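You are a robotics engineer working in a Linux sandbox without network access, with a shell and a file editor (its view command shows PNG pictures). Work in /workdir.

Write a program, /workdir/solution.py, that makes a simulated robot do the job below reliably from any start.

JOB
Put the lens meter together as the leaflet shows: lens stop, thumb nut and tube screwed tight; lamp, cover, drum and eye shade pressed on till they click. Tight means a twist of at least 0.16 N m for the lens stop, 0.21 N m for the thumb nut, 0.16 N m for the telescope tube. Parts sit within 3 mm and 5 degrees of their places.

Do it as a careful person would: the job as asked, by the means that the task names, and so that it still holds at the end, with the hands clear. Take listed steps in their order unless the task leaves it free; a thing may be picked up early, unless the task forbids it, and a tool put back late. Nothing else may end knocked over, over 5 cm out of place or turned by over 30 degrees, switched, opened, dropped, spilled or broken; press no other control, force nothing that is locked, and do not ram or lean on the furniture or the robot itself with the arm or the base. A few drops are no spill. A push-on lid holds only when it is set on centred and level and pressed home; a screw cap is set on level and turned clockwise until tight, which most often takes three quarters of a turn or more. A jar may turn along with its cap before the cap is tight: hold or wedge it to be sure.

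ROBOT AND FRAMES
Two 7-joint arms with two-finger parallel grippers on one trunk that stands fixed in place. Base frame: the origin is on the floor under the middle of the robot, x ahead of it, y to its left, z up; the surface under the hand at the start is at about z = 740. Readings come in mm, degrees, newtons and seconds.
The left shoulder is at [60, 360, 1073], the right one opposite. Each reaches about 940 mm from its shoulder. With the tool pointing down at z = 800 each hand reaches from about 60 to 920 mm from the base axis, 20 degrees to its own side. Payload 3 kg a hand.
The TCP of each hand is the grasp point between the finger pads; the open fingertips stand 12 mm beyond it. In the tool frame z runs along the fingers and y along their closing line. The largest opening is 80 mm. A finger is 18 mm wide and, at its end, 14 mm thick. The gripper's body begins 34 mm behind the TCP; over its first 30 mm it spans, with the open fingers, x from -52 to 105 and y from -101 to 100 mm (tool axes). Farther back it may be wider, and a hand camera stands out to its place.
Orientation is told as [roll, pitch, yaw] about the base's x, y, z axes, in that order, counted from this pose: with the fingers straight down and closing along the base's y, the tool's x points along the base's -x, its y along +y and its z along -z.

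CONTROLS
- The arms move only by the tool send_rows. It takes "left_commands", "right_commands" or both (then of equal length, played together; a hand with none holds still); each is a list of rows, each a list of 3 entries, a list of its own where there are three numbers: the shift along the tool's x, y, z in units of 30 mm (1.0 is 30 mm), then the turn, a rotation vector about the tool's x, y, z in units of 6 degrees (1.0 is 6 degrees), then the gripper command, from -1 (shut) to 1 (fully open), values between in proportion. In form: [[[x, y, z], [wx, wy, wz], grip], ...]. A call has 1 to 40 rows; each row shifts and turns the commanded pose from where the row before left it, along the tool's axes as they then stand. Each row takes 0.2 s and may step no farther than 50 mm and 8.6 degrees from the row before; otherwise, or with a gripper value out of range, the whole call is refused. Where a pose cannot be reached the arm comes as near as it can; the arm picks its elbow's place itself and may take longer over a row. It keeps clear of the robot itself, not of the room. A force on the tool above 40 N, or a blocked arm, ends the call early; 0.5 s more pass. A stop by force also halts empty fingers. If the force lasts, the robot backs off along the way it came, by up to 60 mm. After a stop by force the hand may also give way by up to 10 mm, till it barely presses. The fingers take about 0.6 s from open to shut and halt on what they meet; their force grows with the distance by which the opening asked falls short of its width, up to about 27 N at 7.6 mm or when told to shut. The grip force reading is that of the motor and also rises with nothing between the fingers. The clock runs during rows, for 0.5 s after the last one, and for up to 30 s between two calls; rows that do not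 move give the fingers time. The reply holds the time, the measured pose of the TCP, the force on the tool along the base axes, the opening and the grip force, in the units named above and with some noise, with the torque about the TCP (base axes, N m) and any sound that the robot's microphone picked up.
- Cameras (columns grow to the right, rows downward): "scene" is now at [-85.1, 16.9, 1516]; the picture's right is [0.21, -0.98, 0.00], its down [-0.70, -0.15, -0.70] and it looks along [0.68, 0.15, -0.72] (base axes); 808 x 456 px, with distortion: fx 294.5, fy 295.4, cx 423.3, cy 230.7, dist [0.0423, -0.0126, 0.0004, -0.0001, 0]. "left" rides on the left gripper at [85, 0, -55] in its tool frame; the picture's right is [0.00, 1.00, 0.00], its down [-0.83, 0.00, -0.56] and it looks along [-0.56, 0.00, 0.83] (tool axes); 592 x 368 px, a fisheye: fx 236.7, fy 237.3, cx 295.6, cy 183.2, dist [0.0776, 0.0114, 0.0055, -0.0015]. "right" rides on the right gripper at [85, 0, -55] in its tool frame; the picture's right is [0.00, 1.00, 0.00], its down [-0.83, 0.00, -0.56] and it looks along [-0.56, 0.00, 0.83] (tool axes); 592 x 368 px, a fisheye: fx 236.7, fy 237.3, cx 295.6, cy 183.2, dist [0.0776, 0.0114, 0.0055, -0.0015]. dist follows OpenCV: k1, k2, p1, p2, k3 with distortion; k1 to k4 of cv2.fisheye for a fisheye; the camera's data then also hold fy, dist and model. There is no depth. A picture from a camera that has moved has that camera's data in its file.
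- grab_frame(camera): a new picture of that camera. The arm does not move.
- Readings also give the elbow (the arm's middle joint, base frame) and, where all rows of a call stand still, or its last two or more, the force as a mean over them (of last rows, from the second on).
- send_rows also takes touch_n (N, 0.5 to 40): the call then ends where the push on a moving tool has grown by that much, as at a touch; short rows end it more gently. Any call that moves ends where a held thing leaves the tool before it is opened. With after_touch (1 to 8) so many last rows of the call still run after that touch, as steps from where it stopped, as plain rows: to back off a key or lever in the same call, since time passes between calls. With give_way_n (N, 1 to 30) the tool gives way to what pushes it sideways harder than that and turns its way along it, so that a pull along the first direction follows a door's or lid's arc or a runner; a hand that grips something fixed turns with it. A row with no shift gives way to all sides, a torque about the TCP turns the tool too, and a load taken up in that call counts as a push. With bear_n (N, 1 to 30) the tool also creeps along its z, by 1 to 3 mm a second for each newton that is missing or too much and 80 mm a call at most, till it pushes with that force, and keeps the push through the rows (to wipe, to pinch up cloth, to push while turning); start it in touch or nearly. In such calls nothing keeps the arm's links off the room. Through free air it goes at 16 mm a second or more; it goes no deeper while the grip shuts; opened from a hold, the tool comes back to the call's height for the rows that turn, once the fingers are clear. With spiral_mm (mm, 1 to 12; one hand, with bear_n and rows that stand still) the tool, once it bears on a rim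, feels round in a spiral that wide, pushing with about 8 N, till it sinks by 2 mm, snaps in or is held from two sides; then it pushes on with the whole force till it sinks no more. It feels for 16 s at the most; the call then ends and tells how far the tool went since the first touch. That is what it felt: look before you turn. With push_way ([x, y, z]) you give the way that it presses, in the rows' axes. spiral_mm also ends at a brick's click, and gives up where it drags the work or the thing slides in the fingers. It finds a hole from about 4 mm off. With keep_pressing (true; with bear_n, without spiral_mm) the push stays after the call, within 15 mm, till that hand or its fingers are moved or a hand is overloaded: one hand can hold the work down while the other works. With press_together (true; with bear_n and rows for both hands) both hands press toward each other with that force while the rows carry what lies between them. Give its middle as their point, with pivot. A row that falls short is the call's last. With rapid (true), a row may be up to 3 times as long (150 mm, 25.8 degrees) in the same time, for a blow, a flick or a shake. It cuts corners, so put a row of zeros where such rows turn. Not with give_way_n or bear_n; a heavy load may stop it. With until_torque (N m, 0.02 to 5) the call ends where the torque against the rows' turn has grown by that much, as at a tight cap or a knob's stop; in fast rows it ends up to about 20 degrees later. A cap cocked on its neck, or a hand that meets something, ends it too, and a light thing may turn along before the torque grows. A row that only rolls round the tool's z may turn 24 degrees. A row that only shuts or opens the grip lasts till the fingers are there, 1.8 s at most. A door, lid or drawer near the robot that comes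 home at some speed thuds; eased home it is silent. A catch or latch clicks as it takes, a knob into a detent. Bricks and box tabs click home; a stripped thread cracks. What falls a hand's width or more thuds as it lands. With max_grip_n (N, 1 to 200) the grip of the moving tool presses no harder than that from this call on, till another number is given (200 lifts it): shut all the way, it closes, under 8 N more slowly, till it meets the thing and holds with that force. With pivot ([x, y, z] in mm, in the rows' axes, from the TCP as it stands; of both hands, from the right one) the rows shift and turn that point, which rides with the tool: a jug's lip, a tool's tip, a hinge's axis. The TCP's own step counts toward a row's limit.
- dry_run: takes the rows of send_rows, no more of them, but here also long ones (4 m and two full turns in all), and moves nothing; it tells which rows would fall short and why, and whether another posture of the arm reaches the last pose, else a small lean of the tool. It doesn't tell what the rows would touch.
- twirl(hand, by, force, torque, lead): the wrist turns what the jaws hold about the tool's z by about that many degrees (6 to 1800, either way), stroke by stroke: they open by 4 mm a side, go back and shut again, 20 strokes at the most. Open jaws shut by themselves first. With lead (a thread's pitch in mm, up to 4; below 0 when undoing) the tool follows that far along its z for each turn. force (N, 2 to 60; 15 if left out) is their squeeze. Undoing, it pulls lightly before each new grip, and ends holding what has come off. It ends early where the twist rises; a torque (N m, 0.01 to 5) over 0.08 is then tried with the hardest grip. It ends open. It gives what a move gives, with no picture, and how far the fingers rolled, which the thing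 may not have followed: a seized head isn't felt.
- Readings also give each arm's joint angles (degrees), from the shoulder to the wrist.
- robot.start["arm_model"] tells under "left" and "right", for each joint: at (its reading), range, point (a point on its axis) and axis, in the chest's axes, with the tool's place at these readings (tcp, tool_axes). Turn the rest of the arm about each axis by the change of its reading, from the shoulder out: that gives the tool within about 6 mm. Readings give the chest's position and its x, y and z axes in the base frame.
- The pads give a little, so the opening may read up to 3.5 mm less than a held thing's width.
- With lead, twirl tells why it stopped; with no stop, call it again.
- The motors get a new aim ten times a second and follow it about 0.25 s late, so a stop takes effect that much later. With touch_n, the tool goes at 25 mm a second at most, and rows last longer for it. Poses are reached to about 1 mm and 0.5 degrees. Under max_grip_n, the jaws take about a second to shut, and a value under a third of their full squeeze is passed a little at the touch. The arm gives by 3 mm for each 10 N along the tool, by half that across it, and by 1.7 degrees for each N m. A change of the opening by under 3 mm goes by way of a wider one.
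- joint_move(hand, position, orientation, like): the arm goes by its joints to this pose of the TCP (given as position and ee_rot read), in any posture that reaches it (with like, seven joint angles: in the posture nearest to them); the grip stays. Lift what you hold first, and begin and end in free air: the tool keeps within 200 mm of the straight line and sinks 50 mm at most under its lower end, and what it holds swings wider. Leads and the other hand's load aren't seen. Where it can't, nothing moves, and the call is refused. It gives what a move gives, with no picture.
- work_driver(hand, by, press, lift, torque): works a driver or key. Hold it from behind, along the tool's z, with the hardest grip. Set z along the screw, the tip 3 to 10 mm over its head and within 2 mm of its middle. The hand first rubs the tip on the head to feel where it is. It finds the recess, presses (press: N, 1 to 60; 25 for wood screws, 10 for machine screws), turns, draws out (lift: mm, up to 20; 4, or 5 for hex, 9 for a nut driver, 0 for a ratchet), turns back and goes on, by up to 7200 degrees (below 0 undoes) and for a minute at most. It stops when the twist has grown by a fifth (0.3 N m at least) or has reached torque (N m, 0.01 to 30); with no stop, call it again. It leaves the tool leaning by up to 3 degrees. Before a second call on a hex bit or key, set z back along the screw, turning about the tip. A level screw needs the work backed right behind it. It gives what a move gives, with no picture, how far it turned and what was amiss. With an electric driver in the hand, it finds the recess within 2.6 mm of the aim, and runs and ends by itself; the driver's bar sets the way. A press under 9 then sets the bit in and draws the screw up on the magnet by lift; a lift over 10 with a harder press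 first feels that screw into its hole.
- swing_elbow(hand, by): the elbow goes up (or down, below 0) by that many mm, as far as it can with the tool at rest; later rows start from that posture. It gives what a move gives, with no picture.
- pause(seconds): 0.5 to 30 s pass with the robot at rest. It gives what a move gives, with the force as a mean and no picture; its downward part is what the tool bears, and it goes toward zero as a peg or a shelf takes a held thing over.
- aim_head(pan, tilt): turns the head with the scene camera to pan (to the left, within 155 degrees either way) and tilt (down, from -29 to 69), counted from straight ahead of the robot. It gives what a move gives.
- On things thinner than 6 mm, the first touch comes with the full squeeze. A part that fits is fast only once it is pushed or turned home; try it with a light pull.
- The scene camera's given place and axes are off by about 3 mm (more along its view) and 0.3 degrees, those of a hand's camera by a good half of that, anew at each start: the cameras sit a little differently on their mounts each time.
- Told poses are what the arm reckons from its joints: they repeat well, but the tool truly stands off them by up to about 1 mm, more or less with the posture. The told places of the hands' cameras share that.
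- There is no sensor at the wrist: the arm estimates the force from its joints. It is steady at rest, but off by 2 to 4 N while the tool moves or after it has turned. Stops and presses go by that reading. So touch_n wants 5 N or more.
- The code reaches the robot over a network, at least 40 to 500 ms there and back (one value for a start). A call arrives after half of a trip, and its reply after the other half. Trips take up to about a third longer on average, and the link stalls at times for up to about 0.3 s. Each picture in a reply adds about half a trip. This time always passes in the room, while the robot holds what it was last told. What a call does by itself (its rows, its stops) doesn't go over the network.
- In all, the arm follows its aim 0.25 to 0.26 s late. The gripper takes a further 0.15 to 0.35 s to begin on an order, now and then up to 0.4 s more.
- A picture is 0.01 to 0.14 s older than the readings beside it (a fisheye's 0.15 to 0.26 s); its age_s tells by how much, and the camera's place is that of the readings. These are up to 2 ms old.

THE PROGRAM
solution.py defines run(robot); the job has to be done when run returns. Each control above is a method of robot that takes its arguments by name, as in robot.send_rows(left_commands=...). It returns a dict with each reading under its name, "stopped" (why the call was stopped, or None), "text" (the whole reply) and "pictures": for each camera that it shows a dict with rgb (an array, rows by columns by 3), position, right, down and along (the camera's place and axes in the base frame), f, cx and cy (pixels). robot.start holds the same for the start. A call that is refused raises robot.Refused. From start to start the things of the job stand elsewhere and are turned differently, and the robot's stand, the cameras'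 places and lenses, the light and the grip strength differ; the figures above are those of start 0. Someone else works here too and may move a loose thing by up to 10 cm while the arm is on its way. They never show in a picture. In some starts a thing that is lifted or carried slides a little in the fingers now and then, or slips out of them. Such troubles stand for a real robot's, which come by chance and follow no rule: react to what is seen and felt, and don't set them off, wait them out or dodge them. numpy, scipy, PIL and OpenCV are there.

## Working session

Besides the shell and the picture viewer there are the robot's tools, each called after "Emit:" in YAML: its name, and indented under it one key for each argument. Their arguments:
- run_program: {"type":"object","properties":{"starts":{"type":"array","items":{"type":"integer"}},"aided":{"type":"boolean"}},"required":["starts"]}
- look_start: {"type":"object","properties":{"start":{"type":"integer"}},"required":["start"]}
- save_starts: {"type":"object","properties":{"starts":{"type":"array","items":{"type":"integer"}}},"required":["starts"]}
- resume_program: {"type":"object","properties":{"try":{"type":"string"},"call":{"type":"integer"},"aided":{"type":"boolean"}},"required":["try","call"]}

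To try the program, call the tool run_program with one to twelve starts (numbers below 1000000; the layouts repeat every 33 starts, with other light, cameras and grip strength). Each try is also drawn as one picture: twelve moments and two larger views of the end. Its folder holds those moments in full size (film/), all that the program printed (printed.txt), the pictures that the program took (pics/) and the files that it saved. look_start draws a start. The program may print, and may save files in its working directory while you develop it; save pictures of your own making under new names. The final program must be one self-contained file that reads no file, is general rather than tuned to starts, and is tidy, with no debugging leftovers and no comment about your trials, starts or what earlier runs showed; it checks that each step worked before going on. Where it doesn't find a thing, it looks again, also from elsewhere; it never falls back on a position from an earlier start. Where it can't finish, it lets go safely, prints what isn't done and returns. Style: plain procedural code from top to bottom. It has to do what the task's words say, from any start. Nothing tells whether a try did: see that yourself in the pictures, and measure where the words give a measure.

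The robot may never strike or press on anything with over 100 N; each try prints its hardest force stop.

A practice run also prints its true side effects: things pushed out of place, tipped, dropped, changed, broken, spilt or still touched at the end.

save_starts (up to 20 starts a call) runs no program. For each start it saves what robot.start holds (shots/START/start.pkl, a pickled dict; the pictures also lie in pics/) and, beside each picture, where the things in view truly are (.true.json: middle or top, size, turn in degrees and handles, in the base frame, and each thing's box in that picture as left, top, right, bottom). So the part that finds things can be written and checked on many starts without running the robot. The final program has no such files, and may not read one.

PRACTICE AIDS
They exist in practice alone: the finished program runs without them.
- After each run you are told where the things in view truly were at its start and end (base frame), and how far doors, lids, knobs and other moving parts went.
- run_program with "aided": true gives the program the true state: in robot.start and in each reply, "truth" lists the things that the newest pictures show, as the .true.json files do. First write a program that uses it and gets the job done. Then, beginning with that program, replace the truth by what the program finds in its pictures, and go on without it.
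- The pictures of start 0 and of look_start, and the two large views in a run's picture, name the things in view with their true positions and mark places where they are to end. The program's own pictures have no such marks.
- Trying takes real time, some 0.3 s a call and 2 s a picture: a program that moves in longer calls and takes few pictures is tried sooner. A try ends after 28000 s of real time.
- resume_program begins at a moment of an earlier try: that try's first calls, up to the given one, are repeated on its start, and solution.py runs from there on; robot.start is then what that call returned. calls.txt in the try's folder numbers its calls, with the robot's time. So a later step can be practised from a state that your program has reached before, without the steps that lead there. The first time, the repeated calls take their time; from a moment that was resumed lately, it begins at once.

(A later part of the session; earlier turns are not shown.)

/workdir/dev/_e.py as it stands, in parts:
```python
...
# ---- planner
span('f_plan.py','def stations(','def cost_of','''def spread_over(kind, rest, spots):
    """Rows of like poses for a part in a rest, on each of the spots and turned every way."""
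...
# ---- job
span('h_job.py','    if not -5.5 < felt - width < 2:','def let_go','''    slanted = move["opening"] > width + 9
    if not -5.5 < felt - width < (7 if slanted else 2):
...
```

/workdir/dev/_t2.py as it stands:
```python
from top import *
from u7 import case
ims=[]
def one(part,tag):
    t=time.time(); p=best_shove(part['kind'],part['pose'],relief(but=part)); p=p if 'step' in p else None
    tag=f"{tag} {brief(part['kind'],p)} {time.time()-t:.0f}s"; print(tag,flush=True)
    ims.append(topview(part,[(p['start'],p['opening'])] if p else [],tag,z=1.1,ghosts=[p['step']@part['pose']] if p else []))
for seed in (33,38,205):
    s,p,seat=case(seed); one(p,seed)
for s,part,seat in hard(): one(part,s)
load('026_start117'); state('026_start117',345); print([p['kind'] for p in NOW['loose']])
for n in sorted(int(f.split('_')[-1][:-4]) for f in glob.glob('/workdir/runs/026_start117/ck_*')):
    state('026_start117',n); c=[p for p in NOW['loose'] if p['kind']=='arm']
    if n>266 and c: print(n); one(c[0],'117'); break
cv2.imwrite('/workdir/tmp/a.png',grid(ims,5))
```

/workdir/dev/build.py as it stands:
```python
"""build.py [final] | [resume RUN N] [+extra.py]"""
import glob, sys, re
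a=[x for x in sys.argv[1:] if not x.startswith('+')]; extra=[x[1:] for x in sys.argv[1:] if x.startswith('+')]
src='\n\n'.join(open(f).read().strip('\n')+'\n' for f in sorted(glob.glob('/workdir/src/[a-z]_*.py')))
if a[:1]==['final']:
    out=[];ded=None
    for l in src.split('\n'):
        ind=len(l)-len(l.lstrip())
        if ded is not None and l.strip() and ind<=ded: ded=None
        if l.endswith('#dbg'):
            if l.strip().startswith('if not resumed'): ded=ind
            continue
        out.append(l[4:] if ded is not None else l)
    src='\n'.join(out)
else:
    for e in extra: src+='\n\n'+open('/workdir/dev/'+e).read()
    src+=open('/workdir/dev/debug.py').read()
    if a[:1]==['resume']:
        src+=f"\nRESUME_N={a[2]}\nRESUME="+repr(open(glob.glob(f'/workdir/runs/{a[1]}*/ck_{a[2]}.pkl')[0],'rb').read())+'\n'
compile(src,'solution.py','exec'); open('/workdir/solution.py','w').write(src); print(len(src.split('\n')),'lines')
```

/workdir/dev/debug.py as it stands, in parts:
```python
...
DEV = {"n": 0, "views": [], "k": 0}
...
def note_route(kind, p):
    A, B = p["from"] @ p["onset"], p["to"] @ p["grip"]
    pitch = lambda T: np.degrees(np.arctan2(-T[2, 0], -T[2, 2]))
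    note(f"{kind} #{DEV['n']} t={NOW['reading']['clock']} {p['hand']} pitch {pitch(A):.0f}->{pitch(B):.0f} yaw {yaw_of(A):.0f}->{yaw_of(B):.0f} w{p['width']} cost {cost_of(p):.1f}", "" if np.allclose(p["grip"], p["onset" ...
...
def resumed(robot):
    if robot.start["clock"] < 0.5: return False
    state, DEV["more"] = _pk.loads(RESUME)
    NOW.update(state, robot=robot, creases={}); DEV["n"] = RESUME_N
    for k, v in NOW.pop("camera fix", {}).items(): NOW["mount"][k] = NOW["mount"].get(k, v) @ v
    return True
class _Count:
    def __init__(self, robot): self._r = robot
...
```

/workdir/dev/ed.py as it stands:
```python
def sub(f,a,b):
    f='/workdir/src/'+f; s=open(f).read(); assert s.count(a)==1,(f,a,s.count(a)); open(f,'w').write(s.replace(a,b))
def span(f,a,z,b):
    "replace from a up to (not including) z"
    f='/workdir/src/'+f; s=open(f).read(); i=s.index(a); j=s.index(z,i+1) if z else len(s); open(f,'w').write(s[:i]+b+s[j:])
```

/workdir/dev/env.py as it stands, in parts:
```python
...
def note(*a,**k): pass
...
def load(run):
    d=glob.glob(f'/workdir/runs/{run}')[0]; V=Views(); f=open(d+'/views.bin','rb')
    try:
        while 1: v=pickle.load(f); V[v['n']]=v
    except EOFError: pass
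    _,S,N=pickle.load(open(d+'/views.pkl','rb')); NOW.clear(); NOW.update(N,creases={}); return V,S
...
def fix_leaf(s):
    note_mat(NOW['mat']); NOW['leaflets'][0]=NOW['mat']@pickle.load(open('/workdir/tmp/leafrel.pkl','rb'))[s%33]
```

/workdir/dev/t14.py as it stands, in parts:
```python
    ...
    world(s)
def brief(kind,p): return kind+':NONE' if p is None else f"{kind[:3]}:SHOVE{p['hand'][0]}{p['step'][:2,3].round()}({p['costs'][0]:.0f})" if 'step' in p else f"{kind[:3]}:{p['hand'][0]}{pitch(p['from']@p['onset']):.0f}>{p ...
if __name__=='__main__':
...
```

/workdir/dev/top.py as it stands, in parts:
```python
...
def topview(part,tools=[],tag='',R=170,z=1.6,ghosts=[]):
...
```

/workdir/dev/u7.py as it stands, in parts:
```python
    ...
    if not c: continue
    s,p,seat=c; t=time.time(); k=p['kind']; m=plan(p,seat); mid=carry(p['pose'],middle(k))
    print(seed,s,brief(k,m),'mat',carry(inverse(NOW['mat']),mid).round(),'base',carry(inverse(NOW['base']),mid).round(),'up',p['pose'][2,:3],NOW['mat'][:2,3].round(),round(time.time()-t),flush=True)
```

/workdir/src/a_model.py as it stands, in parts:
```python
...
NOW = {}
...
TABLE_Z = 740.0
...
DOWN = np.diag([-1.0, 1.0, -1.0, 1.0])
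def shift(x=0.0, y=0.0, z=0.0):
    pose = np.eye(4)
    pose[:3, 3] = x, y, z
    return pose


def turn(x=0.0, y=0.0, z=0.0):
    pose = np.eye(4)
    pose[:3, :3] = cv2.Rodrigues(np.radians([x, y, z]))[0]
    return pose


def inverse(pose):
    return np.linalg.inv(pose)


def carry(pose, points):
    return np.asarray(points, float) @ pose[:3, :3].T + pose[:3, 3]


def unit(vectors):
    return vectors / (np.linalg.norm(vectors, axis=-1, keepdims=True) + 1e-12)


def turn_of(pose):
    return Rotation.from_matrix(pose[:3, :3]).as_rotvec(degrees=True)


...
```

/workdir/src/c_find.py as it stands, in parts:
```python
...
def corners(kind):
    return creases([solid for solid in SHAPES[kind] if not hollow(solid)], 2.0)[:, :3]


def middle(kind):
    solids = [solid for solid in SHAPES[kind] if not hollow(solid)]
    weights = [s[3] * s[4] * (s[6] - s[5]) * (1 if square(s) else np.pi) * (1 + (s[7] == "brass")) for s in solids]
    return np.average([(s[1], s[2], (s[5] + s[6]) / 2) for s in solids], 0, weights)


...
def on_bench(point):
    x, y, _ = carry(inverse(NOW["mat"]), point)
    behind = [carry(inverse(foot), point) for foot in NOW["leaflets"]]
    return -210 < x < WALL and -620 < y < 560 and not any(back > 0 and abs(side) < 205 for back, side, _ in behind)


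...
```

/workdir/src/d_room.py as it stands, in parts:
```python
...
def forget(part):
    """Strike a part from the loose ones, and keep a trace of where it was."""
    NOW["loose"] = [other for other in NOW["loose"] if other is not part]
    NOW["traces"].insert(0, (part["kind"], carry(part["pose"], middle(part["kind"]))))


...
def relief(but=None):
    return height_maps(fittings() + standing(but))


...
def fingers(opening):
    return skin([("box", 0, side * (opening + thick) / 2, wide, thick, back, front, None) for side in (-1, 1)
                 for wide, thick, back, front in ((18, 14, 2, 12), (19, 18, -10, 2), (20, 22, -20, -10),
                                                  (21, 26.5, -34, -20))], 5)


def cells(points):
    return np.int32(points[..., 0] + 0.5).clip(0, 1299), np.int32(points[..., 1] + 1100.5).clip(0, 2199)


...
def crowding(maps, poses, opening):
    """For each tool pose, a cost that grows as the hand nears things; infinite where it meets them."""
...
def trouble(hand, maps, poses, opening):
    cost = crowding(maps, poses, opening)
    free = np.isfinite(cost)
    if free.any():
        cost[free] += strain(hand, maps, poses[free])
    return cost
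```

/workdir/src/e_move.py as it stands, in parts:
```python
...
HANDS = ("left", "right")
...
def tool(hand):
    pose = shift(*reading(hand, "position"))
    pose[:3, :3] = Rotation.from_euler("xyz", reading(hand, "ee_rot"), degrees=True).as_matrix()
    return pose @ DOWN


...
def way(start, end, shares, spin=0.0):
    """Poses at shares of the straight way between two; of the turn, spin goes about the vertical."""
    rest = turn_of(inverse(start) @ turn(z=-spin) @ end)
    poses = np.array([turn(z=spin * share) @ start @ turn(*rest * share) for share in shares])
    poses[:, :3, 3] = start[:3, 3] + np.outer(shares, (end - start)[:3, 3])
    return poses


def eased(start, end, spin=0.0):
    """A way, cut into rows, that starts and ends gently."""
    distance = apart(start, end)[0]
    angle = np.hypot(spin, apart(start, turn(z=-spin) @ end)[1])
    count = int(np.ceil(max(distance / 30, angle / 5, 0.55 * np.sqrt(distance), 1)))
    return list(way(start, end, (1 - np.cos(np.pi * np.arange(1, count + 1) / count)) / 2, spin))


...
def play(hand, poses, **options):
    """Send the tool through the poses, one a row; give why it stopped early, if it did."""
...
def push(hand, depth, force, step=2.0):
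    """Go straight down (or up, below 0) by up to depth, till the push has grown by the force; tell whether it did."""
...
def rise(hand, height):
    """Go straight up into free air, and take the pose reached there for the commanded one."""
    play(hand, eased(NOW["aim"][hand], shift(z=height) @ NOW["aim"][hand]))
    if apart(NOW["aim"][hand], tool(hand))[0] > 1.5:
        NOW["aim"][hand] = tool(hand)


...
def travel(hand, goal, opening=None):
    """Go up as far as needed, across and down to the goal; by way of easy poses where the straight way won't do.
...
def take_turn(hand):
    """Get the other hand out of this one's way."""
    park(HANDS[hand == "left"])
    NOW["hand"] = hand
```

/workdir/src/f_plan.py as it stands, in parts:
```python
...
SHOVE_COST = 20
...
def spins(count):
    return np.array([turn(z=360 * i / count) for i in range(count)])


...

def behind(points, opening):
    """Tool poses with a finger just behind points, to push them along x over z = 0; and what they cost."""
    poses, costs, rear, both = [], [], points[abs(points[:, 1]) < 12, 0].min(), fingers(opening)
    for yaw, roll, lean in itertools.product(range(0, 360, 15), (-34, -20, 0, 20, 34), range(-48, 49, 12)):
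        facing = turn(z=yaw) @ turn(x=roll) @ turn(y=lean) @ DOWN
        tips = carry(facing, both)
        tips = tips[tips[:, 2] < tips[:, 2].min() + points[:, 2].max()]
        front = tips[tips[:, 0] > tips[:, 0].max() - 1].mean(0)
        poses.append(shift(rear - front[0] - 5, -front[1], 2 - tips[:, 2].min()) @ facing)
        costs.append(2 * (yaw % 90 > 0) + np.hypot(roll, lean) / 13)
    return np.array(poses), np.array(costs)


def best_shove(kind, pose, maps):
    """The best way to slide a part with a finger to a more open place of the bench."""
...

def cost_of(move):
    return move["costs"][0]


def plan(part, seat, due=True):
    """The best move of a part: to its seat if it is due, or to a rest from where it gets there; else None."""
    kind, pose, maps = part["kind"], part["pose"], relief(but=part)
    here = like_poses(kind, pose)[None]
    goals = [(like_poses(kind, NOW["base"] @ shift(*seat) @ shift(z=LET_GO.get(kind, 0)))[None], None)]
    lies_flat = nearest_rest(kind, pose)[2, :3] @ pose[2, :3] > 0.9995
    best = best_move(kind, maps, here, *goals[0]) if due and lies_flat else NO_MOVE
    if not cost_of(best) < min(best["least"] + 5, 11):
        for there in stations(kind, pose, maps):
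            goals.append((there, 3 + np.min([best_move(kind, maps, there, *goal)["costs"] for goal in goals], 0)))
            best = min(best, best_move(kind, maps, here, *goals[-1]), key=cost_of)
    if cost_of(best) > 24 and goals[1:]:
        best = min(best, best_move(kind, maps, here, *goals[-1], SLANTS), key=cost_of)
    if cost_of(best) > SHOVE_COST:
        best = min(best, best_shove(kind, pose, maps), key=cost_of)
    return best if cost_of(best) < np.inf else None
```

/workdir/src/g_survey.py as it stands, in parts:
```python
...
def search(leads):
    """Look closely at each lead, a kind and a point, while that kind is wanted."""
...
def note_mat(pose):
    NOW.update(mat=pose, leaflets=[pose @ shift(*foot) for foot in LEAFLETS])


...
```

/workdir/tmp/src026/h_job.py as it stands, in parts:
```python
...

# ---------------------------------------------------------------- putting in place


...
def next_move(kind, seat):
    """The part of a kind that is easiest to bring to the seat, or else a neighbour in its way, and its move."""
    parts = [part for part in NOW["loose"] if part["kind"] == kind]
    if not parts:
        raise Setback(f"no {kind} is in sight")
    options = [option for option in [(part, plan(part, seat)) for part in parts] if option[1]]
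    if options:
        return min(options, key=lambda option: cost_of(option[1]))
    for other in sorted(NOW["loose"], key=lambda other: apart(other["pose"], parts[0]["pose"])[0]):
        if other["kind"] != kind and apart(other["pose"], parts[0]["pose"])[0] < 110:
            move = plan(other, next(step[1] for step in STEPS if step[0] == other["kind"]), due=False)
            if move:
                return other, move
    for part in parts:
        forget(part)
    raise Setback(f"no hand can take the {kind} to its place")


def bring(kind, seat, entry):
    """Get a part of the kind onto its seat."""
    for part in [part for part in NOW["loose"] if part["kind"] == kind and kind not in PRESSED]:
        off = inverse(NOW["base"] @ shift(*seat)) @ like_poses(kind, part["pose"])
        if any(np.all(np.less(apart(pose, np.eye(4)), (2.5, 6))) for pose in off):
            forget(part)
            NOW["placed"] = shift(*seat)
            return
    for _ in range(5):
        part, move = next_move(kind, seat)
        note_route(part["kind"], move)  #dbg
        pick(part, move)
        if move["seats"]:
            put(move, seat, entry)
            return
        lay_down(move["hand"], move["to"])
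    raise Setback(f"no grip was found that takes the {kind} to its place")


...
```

```bash
cd /workdir/dev && pkill -f u7.py; pkill -f _t2.py; python - <<'E'
from ed import *
span('f_plan.py','def behind(points, opening):','def cost_of(move):','')
sub('f_plan.py','''    if cost_of(best) > SHOVE_COST:
        best = min(best, best_shove(kind, pose, maps), key=cost_of)
    return best if cost_of(best) < np.inf else None
''','''    return best if cost_of(best) < np.inf else None


# ---------------------------------------------------------------- getting at a hemmed-in part


def pushers(opening, height):
    """Tool poses with one finger at the origin, to push a thing of this height along x; and what they cost."""
    poses, costs, both = [], [], fingers(opening)
    for side, yaw, roll, lean in itertools.product((-1, 1), range(0, 360, 15), (0, 20, 34), range(-48, 49, 8)):
        facing = turn(z=yaw) @ turn(x=-side * roll) @ turn(y=lean) @ DOWN
        finger = carry(facing, both[side * both[:, 1] > 0])
        finger = finger[finger[:, 2] < finger[:, 2].min() + height]
        front = finger[finger[:, 0] > finger[:, 0].max() - 1].mean(0)
        poses.append(shift(*-front[:2], 2 - finger[:, 2].min()) @ facing)
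        costs.append(2 * (yaw % 90 > 0) + np.hypot(roll, lean) / 13)
    return np.array(poses), np.array(costs)


def plan_shove(part):
    """The best way to slide a part with a finger to a more open place of the bench, or None."""
    maps, with_part = relief(but=part), relief()
    points, centre = carry(part["pose"], corners(part["kind"])), carry(part["pose"], middle(part["kind"]))
    points = np.linspace(points, points[::-1], 12).reshape(-1, 3)
    hemmed = cv2.GaussianBlur(np.clip(abs(maps[0] - TABLE_Z), 0, 100), (0, 0), 60)
    least, best = np.inf, None
    for opening in (2, 80):
        poses, awkward = pushers(opening, points[:, 2].max() - TABLE_Z)
        for frame in shift(*centre[:2], TABLE_Z) @ spins(24):
            ahead, aside, _ = carry(inverse(frame), points).T
            starts = frame @ shift(ahead[abs(aside) < 12].min() - 5) @ poses
            costs = np.tile(crowding(with_part, starts, opening), (len(HANDS), 1))
            for distance in range(0, 101, 10):
                step, free = shift(*frame[:3, 0] * distance), np.isfinite(costs).any(0)
                under = maps[0][cells(carry(step, points + 3 * unit(centre - points)))]
                if not free.any() or abs(under - TABLE_Z).max() > 1 or not on_bench(carry(step, centre)):
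                    break
                there = [trouble(hand, maps, step @ starts[free], opening) for hand in HANDS]
                costs[:, free] = np.maximum(costs[:, free], there)
                gain = hemmed[cells(centre)] - hemmed[cells(carry(step, centre))]
                totals = costs + awkward + distance / 30 - gain
                if gain > 2 and distance > 20 and totals.min() < least:
                    hand, start = np.unravel_index(totals.argmin(), totals.shape)
                    least = totals.min()
                    best = {"hand": HANDS[hand], "opening": opening, "start": starts[start], "step": step}
    return best
''')
sub('h_job.py','''    for part in parts:
        forget(part)
    raise''','''    move = plan_shove(parts[0])
    if move:
        return parts[0], move
    for part in parts:
        forget(part)
    raise''')
sub('h_job.py','''        note_route(part["kind"], move)  #dbg
''','''        if "step" in move:
            shove(part, move)
            continue
        note_route(part["kind"], move)  #dbg
''')
sub('h_job.py','''# ---------------------------------------------------------------- putting in place
''','''def shove(part, move):
    """Slide a part over the bench with a finger, and find it again."""
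    hand, start, step = move["hand"], move["start"], move["step"]
    note("SHOVE", part["kind"], DEV["n"], hand, move["opening"], start[:3, 3], turn_of(start @ DOWN), step[:2, 3])  #dbg
    take_turn(hand)
    travel(hand, shift(z=60) @ start, move["opening"])
    if push(hand, 60, 9, 4) and tool(hand)[2, 3] > start[2, 3] + 2:
        NOW["failed"][hand].append(start)
    else:
        start = shift(z=max(0, start[2, 3] - tool(hand)[2, 3])) @ NOW["aim"][hand]
        play(hand, list(way(start, step @ start, np.linspace(0, 1, 25))), touch_n=9)
        play(hand, eased(NOW["aim"][hand], shift(*-4 * unit(step[:3, 3])) @ NOW["aim"][hand]))
    rise(hand, 60)
    forget(part)
    search([(part["kind"], carry(step @ part["pose"], middle(part["kind"])))])


# ---------------------------------------------------------------- putting in place
''')
s=open('t14.py').read()
s=s.replace("({p['costs'][0]:.0f})\" if 'step'","o{p['opening']}\" if 'step'")
open('t14.py','w').write(s)
s=open('u7.py').read()
s=s.replace("m=plan(p,seat);","m=plan(p,seat) or plan_shove(p);")
open('u7.py','w').write(s)
s=open('_t2.py').read()
s=s.replace("best_shove(part['kind'],part['pose'],relief(but=part)); p=p if 'step' in p else None","plan_shove(part)").replace("(33,38,205)","(33,38,205,109)")
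open('_t2.py','w').write(s)
E
grep -n "found arm\|SETBACK" ../runs/026_start117/log.txt | head; ls ../runs/026_start117/ | grep ck_ | tr '\n' ' '
OMP_NUM_THREADS=1 python u7.py 300 300 > ../tmp/u7b.txt 2>&1 &
cd /workdir/dev; OMP_NUM_THREADS=1 timeout 570 python _t2.py
```

```text
6:found arm 0.78 [ 670. -129.  748.] 
106:SETBACK 277 the fingers did not shut on the arm as meant
115:found arm 0.77 [ 653. -114.  748.] 
125:SETBACK 340 no hand can take the arm to its place
134:found arm 0.8 [ 653. -114.  748.] 
136:SETBACK 371 no hand can take the arm to its place
145:found arm 0.82 [ 653. -114.  748.] 
147:SETBACK 404 no hand can take the arm to its place
156:found arm 0.79 [ 653. -113.  748.] 
158:SETBACK 435 no hand can take the arm to its place
ck_115.pkl ck_134.pkl ck_19.pkl ck_228.pkl ck_247.pkl ck_266.pkl ck_279.pkl ck_342.pkl ck_373.pkl ck_39.pkl ck_406.pkl ck_437.pkl ck_470.pkl ck_58.pkl ck_77.pkl ck_96.pkl 33 table:NONE 26s
38 pad:SHOVEl[28. 28.]o80 26s
205 eyepiece:NONE 22s
109 arm:SHOVEr[-40.   0.]o80 24s
11 pin:SHOVEl[-48. -13.]o80 23s
14 pad:SHOVEl[  -0. -100.]o80 27s
18 arm:SHOVEr[-90.   0.]o80 25s
21 battery:NONE 25s
21 dru:SHOVEl[15. 26.]o2 30s
22 arm:SHOVEr[-26.  97.]o80 36s
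25 pin:NONE 30s
28 tab:SHOVEl[ -0. -40.]o80 65s
29 tab:SHOVEl[ 0. 80.]o80 38s
30 tab:SHOVEl[-45.  78.]o80 42s
['bridge', 'shade', 'pin', 'nut', 'pin', 'tube', 'eyepiece', 'pin']
```

View /workdir/tmp/a.png

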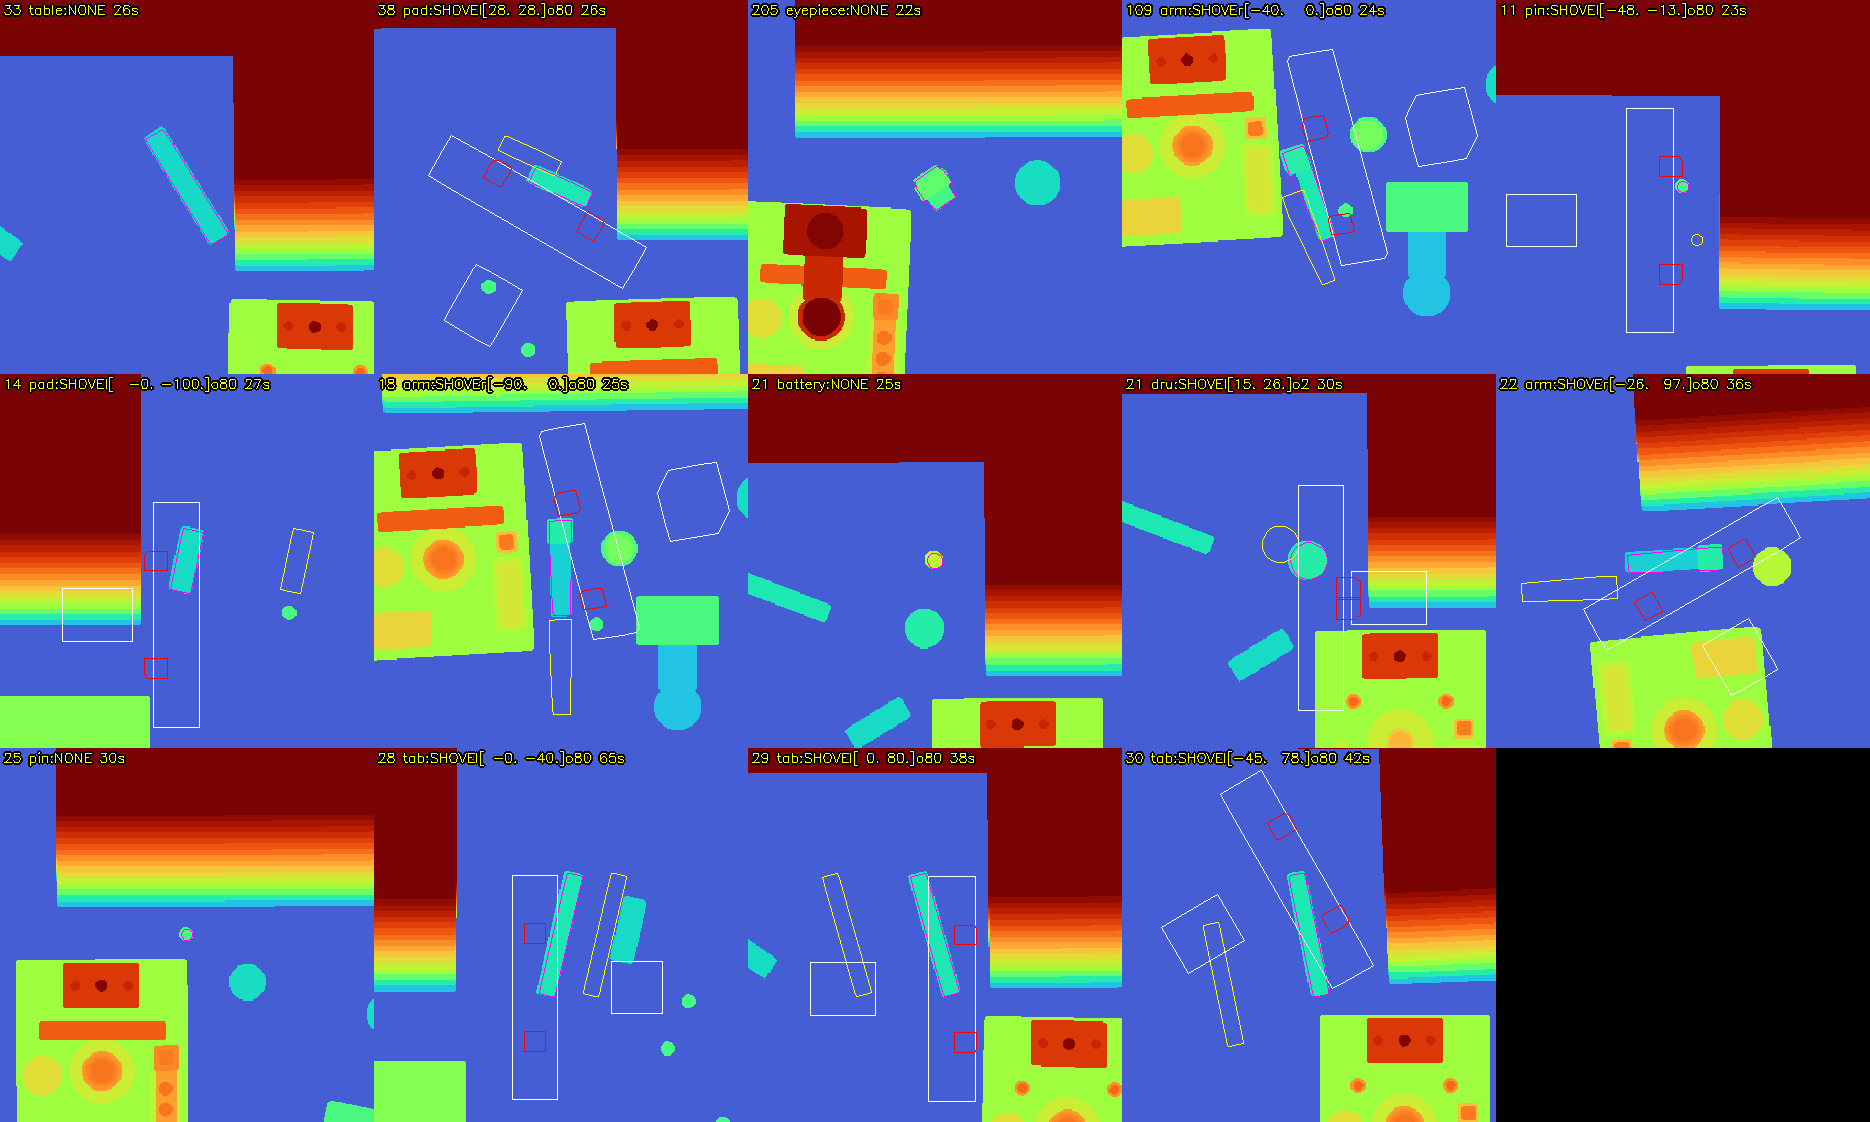

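```bash
cd /workdir && python - <<'E'
import pickle,numpy as np
rel=pickle.load(open('/workdir/tmp/leafrel.pkl','rb'))
s=open('/workdir/dev/build.py').read()
if 'LEAF' not in s:
    s=s.replace("compile(src,","""if a[:1]==['resume']:
    import pickle; src+='LEAF=np.array(%s)\\n'%pickle.load(open('/workdir/tmp/leafrel.pkl','rb'))[int(a[1].split('start')[-1])%33].tolist()
compile(src,""")
    open('/workdir/dev/build.py','w').write(s)
s=open('/workdir/dev/debug.py').read()
if 'LEAF' not in s:
    s=s.replace("""    return True
class _Count""","""    if "leaflets" not in state: note_mat(NOW["mat"]); NOW["leaflets"][0] = NOW["mat"] @ LEAF
    return True
class _Count""")
    open('/workdir/dev/debug.py','w').write(s)
E
cat > dev/x9.py <<'E'
_next_move, _fit_part, FORCE = next_move, fit_part, [1]
def next_move(kind, seat):
    parts = [part for part in NOW["loose"] if part["kind"] == kind]
    if FORCE and parts:
        FORCE.pop(); p = plan(parts[0], seat); note("plain plan", p and cost_of(p)); move = plan_shove(parts[0])
        if move: return parts[0], move
    return _next_move(kind, seat)
def fit_part(*a):
    _fit_part(*a); raise ZeroDivisionError("enough")
E
python dev/build.py resume 026_start117 279 +x9.py; for r in 128 113 110; do grep -h checkpoint runs/026_start$r/full.txt | cut -d' ' -f2,3 | tr '\n' ' '; echo; done
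```

```text
2257 lines
lamp 19 battery 37 battery 56 wheel 76 cover 95 drum 114 stop 135 table 231 stock 239 stock 278 stock 314 pad 379 arm 398 pin 436 pin 455 pin 474 bridge 511 nut 530 tube 638 eyepiece 704 shade 723 
lamp 19 battery 39 battery 58 wheel 77 cover 96 drum 115 stop 134 table 228 pad 247 arm 285 pin 306 pin 325 pin 344 bridge 363 nut 382 tube 485 eyepiece 552 shade 571 
lamp 31 battery 51 battery 72 wheel 91 cover 112 drum 134 stop 171 stock 185 table 343 pad 365 arm 384 pin 421 pin 440 pin 462 bridge 503 nut 527 tube 630 eyepiece 702 shade 721 
```

Emit:
resume_program:
  try: "026_start117"
  call: 279

```text
start 117: the program ran to its end; ended at 1229 s after 232 calls; force stops 0; side effects: none; picture: runs/027_start117/film.png
truly, at the start (base frame, mm): meter base middle [678.0, -22.0, 823.0], turned -87.0 degrees; battery middle [566.0, 212.0, 764.0], turned -29.0 degrees; battery middle [523.0, 66.0, 764.0], turned 110.0 degrees; axis wheel middle [523.0, -32.0, 746.0], turned 65.0 degrees; marker pad middle [659.0, 341.0, 747.0], turned -17.0 degrees; lens table middle [868.0, 228.0, 749.0], turned 147.0 degrees; marker arm middle [664.0, -129.0, 750.0], turned -90.0 degrees; marker pin middle [746.0, 85.0, 753.0], turned 85.0 degrees; marker pin middle [612.0, -163.0, 753.0], turned -131.0 degrees; marker pin middle [574.0, 283.0, 753.0], turned 160.0 degrees; telescope bridge middle [577.0, -236.0, 753.0], turned -90.0 degrees; eyepiece middle [681.0, -183.0, 756.0], turned -7.0 degrees; battery cover middle [610.0, 129.0, 751.0], turned 56.0 degrees; target lamp middle [640.0, 265.0, 752.0], turned 54.0 degrees; lens stop middle [810.0, 113.0, 762.0], turned -7.0 degrees; power drum middle [656.0, 212.0, 750.0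], turned -145.0 degrees
truly, at the end (base frame, mm): meter base middle [678.0, -22.0, 823.0], turned -87.0 degrees; axis wheel middle [670.0, -23.0, 786.0], turned 68.0 degrees; marker pad middle [638.0, -83.0, 787.0], turned -87.0 degrees; lens table middle [707.0, -21.0, 837.0], turned 93.0 degrees; marker arm middle [647.0, -114.0, 750.0], turned -94.0 degrees; marker pin middle [518.0, -133.0, 753.0], turned -151.0 degrees; marker pin middle [574.0, 283.0, 753.0], turned 160.0 degrees; telescope bridge middle [577.0, -236.0, 753.0], turned -90.0 degrees; eyepiece middle [654.0, -342.0, 756.0], turned -77.0 degrees; battery cover middle [606.0, 17.0, 792.0], turned 93.0 degrees; lens stop middle [671.0, -22.0, 815.0], turned 27.0 degrees; power drum middle [664.0, 31.0, 790.0], turned 168.0 degrees; thumb nut middle [574.0, -335.0, 747.0], turned -74.0 degrees; telescope tube middle [504.0, -406.0, 762.0], turned -116.0 degrees; eye shade middle [728.0, -310.0, 747.0], turned -60.0 degrees; hand nut middle [523.0, 610.0, 878.0], turned -90.0 degrees
Setback: no arm is in sight.
Setback: no hand can take the arm to its place.
Setback: no hand can take the arm to its place.
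Setback: no hand can take the arm to its place.
Setback: no hand can take the arm to its place.
Setback: no hand can take the arm to its place.
Setback: no hand can take the arm to its place.
Stopped: the arm could not be fitted.
Not done: the arm is not fitted; the pin is not fitted; the pin is not fitted; the pin is not fitted; the bridge is not fitted; the nut is not fitted; the tube is not fitted; the eyepiece is not fitted; the shade is not fitted.
```

```bash
cd /workdir && head -50 runs/027_start117/log.txt; cd dev; cat > _t.py <<'E'
from top import *
load('027_start117'); 
part=dict(kind='arm',pose=shift(647,-114,740)@turn(z=-94)@shift(0,33)); NOW['loose'].append(part); NOW['failed']={h:[] for h in HANDS}
cv2.imwrite('/workdir/tmp/a.png',topview(part,[],'',z=2))
E
python _t.py
```

```text
SETBACK 279 no arm is in sight
base scores [np.float64(0.68)]
     lead 0.73 arm [ 652.44 -114.57  747.55]
     lead 0.69 arm [ 652.97 -115.09  750.39]
     lead 0.69 arm [ 652.55 -115.8   749.5 ]
  inspect [ 652.44 -114.57  747.55] 302
     maybe arm 0.8 [ 653. -113.  748.] 
     maybe arm 0.8 [ 653. -114.  748.] 
found arm 0.8 [ 653. -113.  748.] 
missing []
plain plan None
eyepiece #311 t=536.9 right pitch 0->-0 yaw 70->-0 w29.6 cost 3.2  VIA [ 654.1  -341.44]
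  above 0.7 [0.62 1.33]
  near 0.66 [-0.23 -0.25]
  width 28.5 off [-0.26 -0.31 -0.34] [-0.   0.1  0. ]
pin #326 t=592.9 right pitch 0->-0 yaw 50->30 w10 cost 3.5  VIA [ 518.34 -131.93]
  above 0.75 [0.49 0.53]
  near 0.74 [0.23 0.42]
  width 9.0 off [ 0.11 -0.31 -0.05] [ 0.1  0.1 -0.2]
SETBACK 342 no hand can take the arm to its place
base scores [np.float64(0.68)]
     lead 0.73 arm [ 652.65 -114.48  747.55]
     lead 0.69 arm [ 653.26 -115.73  750.39]
     lead 0.69 arm [ 652.87 -115.56  749.5 ]
  inspect [ 652.65 -114.48  747.55] 364
     maybe arm 0.8 [ 653. -113.  748.] 
     maybe arm 0.79 [ 653. -114.  748.] 
found arm 0.8 [ 653. -113.  748.] 
missing []
SETBACK 373 no hand can take the arm to its place
base scores [np.float64(0.67)]
     lead 0.74 arm [ 652.41 -114.54  747.55]
     lead 0.7 arm [ 653.04 -115.03  750.39]
     lead 0.69 arm [ 652.85 -115.    749.5 ]
  inspect [ 652.41 -114.54  747.55] 396
     maybe arm 0.78 [ 653. -114.  748.] 
     maybe arm 0.78 [ 653. -114.  748.] 
found arm 0.78 [ 653. -114.  748.] 
missing []
SETBACK 405 no hand can take the arm to its place
base scores [np.float64(0.68)]
     lead 0.73 arm [ 652.62 -114.33  747.55]
     lead 0.69 arm [ 653.43 -115.66  750.39]
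     lead 0.69 arm [ 652.88 -115.58  749.5 ]
  inspect [ 652.62 -114.33  747.55] 426
     maybe arm 0.8 [ 653. -114.  748.] 
     maybe arm 0.8 [ 653. -114.  748.] 
found arm 0.8 [ 653. -114.  748.] 
missing []
SETBACK 435 no hand can take the arm to its place
```

View /workdir/tmp/a.png

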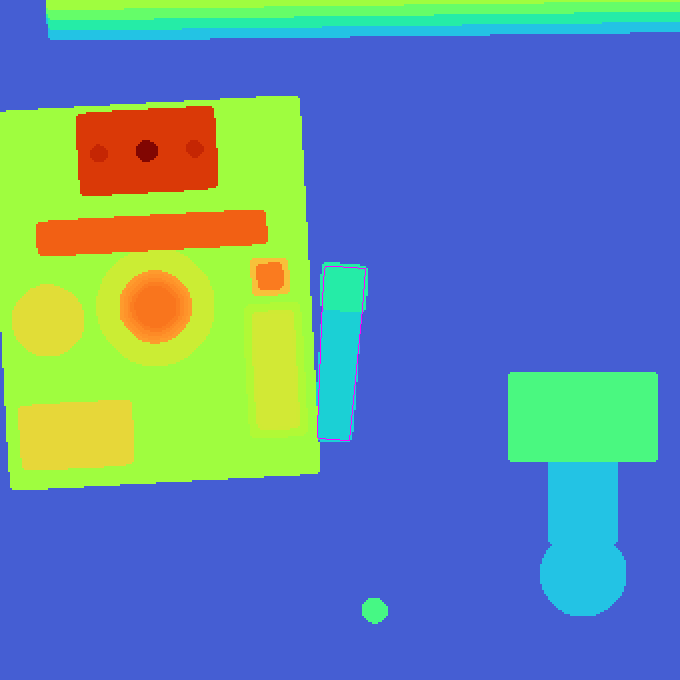

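```bash
cd /workdir/dev; python - <<'E'
from ed import *
span('f_plan.py','def plan_shove(part):',None,'''def plan_shove(part):
    """The best way to slide a part with a finger to a more open place of the bench, or None."""
    kind, pose, maps, with_part = part["kind"], part["pose"], relief(but=part), relief()
    points = np.linspace(corners(kind), middle(kind), 12).reshape(-1, 3)
    inner, centre = carry(pose, points - 3 * np.sign(points - middle(kind))), carry(pose, middle(kind))
    hemmed = cv2.GaussianBlur(np.clip(abs(maps[0] - TABLE_Z), 0, 100), (0, 0), 60)
    least, best = np.inf, None
    for opening in (2, 80):
        poses, awkward = pushers(opening, carry(pose, points)[:, 2].max() - TABLE_Z)
        for frame in shift(*centre[:2], TABLE_Z) @ spins(24):
            ahead, aside, _ = carry(inverse(frame) @ pose, points).T
            starts = frame @ shift(ahead[abs(aside) < 12].min() - 5) @ poses
            costs = np.tile(crowding(with_part, starts, opening), (len(HANDS), 1))
            for distance in range(0, 101, 10):
                step, free = shift(*frame[:3, 0] * distance), np.isfinite(costs).any(0)
                blocked = abs(maps[0][cells(carry(step, inner))] - TABLE_Z).max() > 1
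                if blocked or not free.any() or not on_bench(carry(step, centre)):
                    break
                there = [trouble(hand, maps, step @ starts[free], opening) for hand in HANDS]
                costs[:, free] = np.maximum(costs[:, free], there)
                gain = hemmed[cells(centre)] - hemmed[cells(carry(step, centre))]
                totals = costs + awkward + distance / 30 - gain
                if gain > 2 and distance > 20 and totals.min() < least:
                    hand, start = np.unravel_index(totals.argmin(), totals.shape)
                    least = totals.min()
                    best = {"hand": HANDS[hand], "opening": opening, "start": starts[start], "step": step}
    return best
''')
E
cat >> _t.py <<'E'
p=plan_shove(part); print(brief('arm',p))
cv2.imwrite('/workdir/tmp/a.png',topview(part,[(p['start'],p['opening'])],'',z=2,ghosts=[p['step']@part['pose']]))
E
OMP_NUM_THREADS=1 python _t.py; wc -l ../tmp/u7b.txt; grep -hE "NONE|SHOVE|Error" ../tmp/u7b.txt
```

```text
arm:SHOVEr[-80.   0.]o80
292 ../tmp/u7b.txt
323 27 drum:NONE mat [305. 149.  16.] base [-149.  270.   16.] up [-1.  0.  0.] [ 579. -161.] 35
374 24 bat:SHOVEl[-40.   0.]o80 mat [161. 366.   7.] base [-366.  126.    7.] up [-1.  0.  0.] [628. -61.] 38
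487 19 arm:SHOVEr[29.  8.]o2 mat [-102. -166.    9.] base [ 166. -139.    9.] up [1.   0.03 0.  ] [627. -11.] 39
514 29 pin:NONE mat [ 156. -116.    5.] base [111. 104.   5.] up [-1.  0.  0.] [578. -61.] 34
527 29 arm:NONE mat [ 106. -137.    9.] base [133.  55.   9.] up [1.   0.03 0.  ] [578. -61.] 24
```

```bash
cd /workdir && python dev/build.py resume 026_start117 279 +x9.py
```

```text
2257 lines
```

Emit:
resume_program:
  try: "026_start117"
  call: 279

```text
start 117: the program ran to its end; ended at 699 s after 82 calls; force stops 0; side effects: none; picture: runs/028_start117/film.png
truly, at the start (base frame, mm): meter base middle [678.0, -22.0, 823.0], turned -87.0 degrees; battery middle [566.0, 212.0, 764.0], turned -29.0 degrees; battery middle [523.0, 66.0, 764.0], turned 110.0 degrees; axis wheel middle [523.0, -32.0, 746.0], turned 65.0 degrees; marker pad middle [659.0, 341.0, 747.0], turned -17.0 degrees; lens table middle [868.0, 228.0, 749.0], turned 147.0 degrees; marker arm middle [664.0, -129.0, 750.0], turned -90.0 degrees; marker pin middle [746.0, 85.0, 753.0], turned 85.0 degrees; marker pin middle [612.0, -163.0, 753.0], turned -131.0 degrees; marker pin middle [574.0, 283.0, 753.0], turned 160.0 degrees; telescope bridge middle [577.0, -236.0, 753.0], turned -90.0 degrees; eyepiece middle [681.0, -183.0, 756.0], turned -7.0 degrees; battery cover middle [610.0, 129.0, 751.0], turned 56.0 degrees; target lamp middle [640.0, 265.0, 752.0], turned 54.0 degrees; lens stop middle [810.0, 113.0, 762.0], turned -7.0 degrees; power drum middle [656.0, 212.0, 750.0], turned -145.0 degrees
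truly, at the end (base frame, mm): meter base middle [678.0, -22.0, 823.0], turned -87.0 degrees; axis wheel middle [670.0, -23.0, 786.0], turned 68.0 degrees; marker pad middle [638.0, -83.0, 787.0], turned -87.0 degrees; lens table middle [707.0, -21.0, 837.0], turned 93.0 degrees; marker arm middle [652.0, -81.0, 821.0], turned -87.0 degrees; marker pin middle [746.0, 85.0, 753.0], turned 85.0 degrees; marker pin middle [612.0, -163.0, 753.0], turned -131.0 degrees; marker pin middle [574.0, 283.0, 753.0], turned 160.0 degrees; telescope bridge middle [577.0, -236.0, 753.0], turned -90.0 degrees; eyepiece middle [681.0, -183.0, 756.0], turned -7.0 degrees; battery cover middle [606.0, 17.0, 792.0], turned 93.0 degrees; lens stop middle [671.0, -22.0, 815.0], turned 27.0 degrees; power drum middle [664.0, 31.0, 790.0], turned 168.0 degrees; thumb nut middle [574.0, -335.0, 747.0], turned -74.0 degrees; telescope tube middle [504.0, -406.0, 762.0], turned -116.0 degrees; eye shade middle [728.0, -310.0, 747.0], turned -60.0 degrees
Setback: no arm is in sight.
CRASH
```

```bash
cd /workdir && grep -v "lead\|maybe" runs/028_start117/log.txt | head -40; python dev/build.py resume 026_start128 231 +x9.py
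```

```text
SETBACK 279 no arm is in sight
base scores [np.float64(0.65)]
  inspect [ 652.88 -114.44  747.55] 302
found arm 0.76 [ 653. -114.  748.] 
missing []
plain plan None
SHOVE arm 311 right 80 [ 664.42 -131.42  774.21] [35.09  1.33 97.98] [-30.   0.]
  inspect [ 623.41 -113.81  747.55] 317
found arm 0.77 [ 629. -114.  748.] 
arm #327 t=614.9 right pitch 8->8 yaw 91->20 w20 cost 24.8  VIA [ 663.12 -366.21]
  above 0.91 [ 0.36 -0.89]
  near 0.83 [-0.09  0.11]
  width 19.3 off [ 0.51  0.42 -0.1 ] [ 0.22 -0.1   0.16]
arm #342 t=669.3 right pitch -0->0 yaw -70->3 w16 cost 0.5  
  above 0.9 [-0.2   0.01]
  near 0.86 [-0.02 -0.03]
  width 15.0 off [-0.08 -0.12  0.33] [0.3  0.1  0.25]
  in hand 0.8 [0.21 0.02 0.32] 0.4 15.0
  base 0.8 [-0.38 -0.11 -0.45] [ 0.03 -0.01 -0.04]
    #357 touch; line 
  down [0.05 0.27 0.46] [ 0.1 -0.8 -0.2]  
  seated 0.73 0.73 [-0.7  0.   1. ]
Traceback (most recent call last):
  File "solution.py", line 2249, in run
    try: _run(_Count(robot))
         ~~~~^^^^^^^^^^^^^^^
  File "solution.py", line 2166, in run
    assemble()
    ~~~~~~~~^^
  File "solution.py", line 2152, in assemble
    fit_part(kind, seat, entry)
    ~~~~~~~~^^^^^^^^^^^^^^^^^^^
  File "solution.py", line 2186, in fit_part
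    _fit_part(*a); raise ZeroDivisionError("enough")
                   ^^^^^^^^^^^^^^^^^^^^^^^^^^^^^^^^^
ZeroDivisionError: enough

END real 396 cpu 196 clock 698.4 calls 361 pics 19
2257 lines
```

```bash
cd /workdir && pkill -f u7.py; python dev/build.py && rm -rf tmp/src029 && cp -r src tmp/src029; df -h /workdir | tail -1
```

```text
2242 lines
/dev/vda        252G   11G   71G  13% /
```

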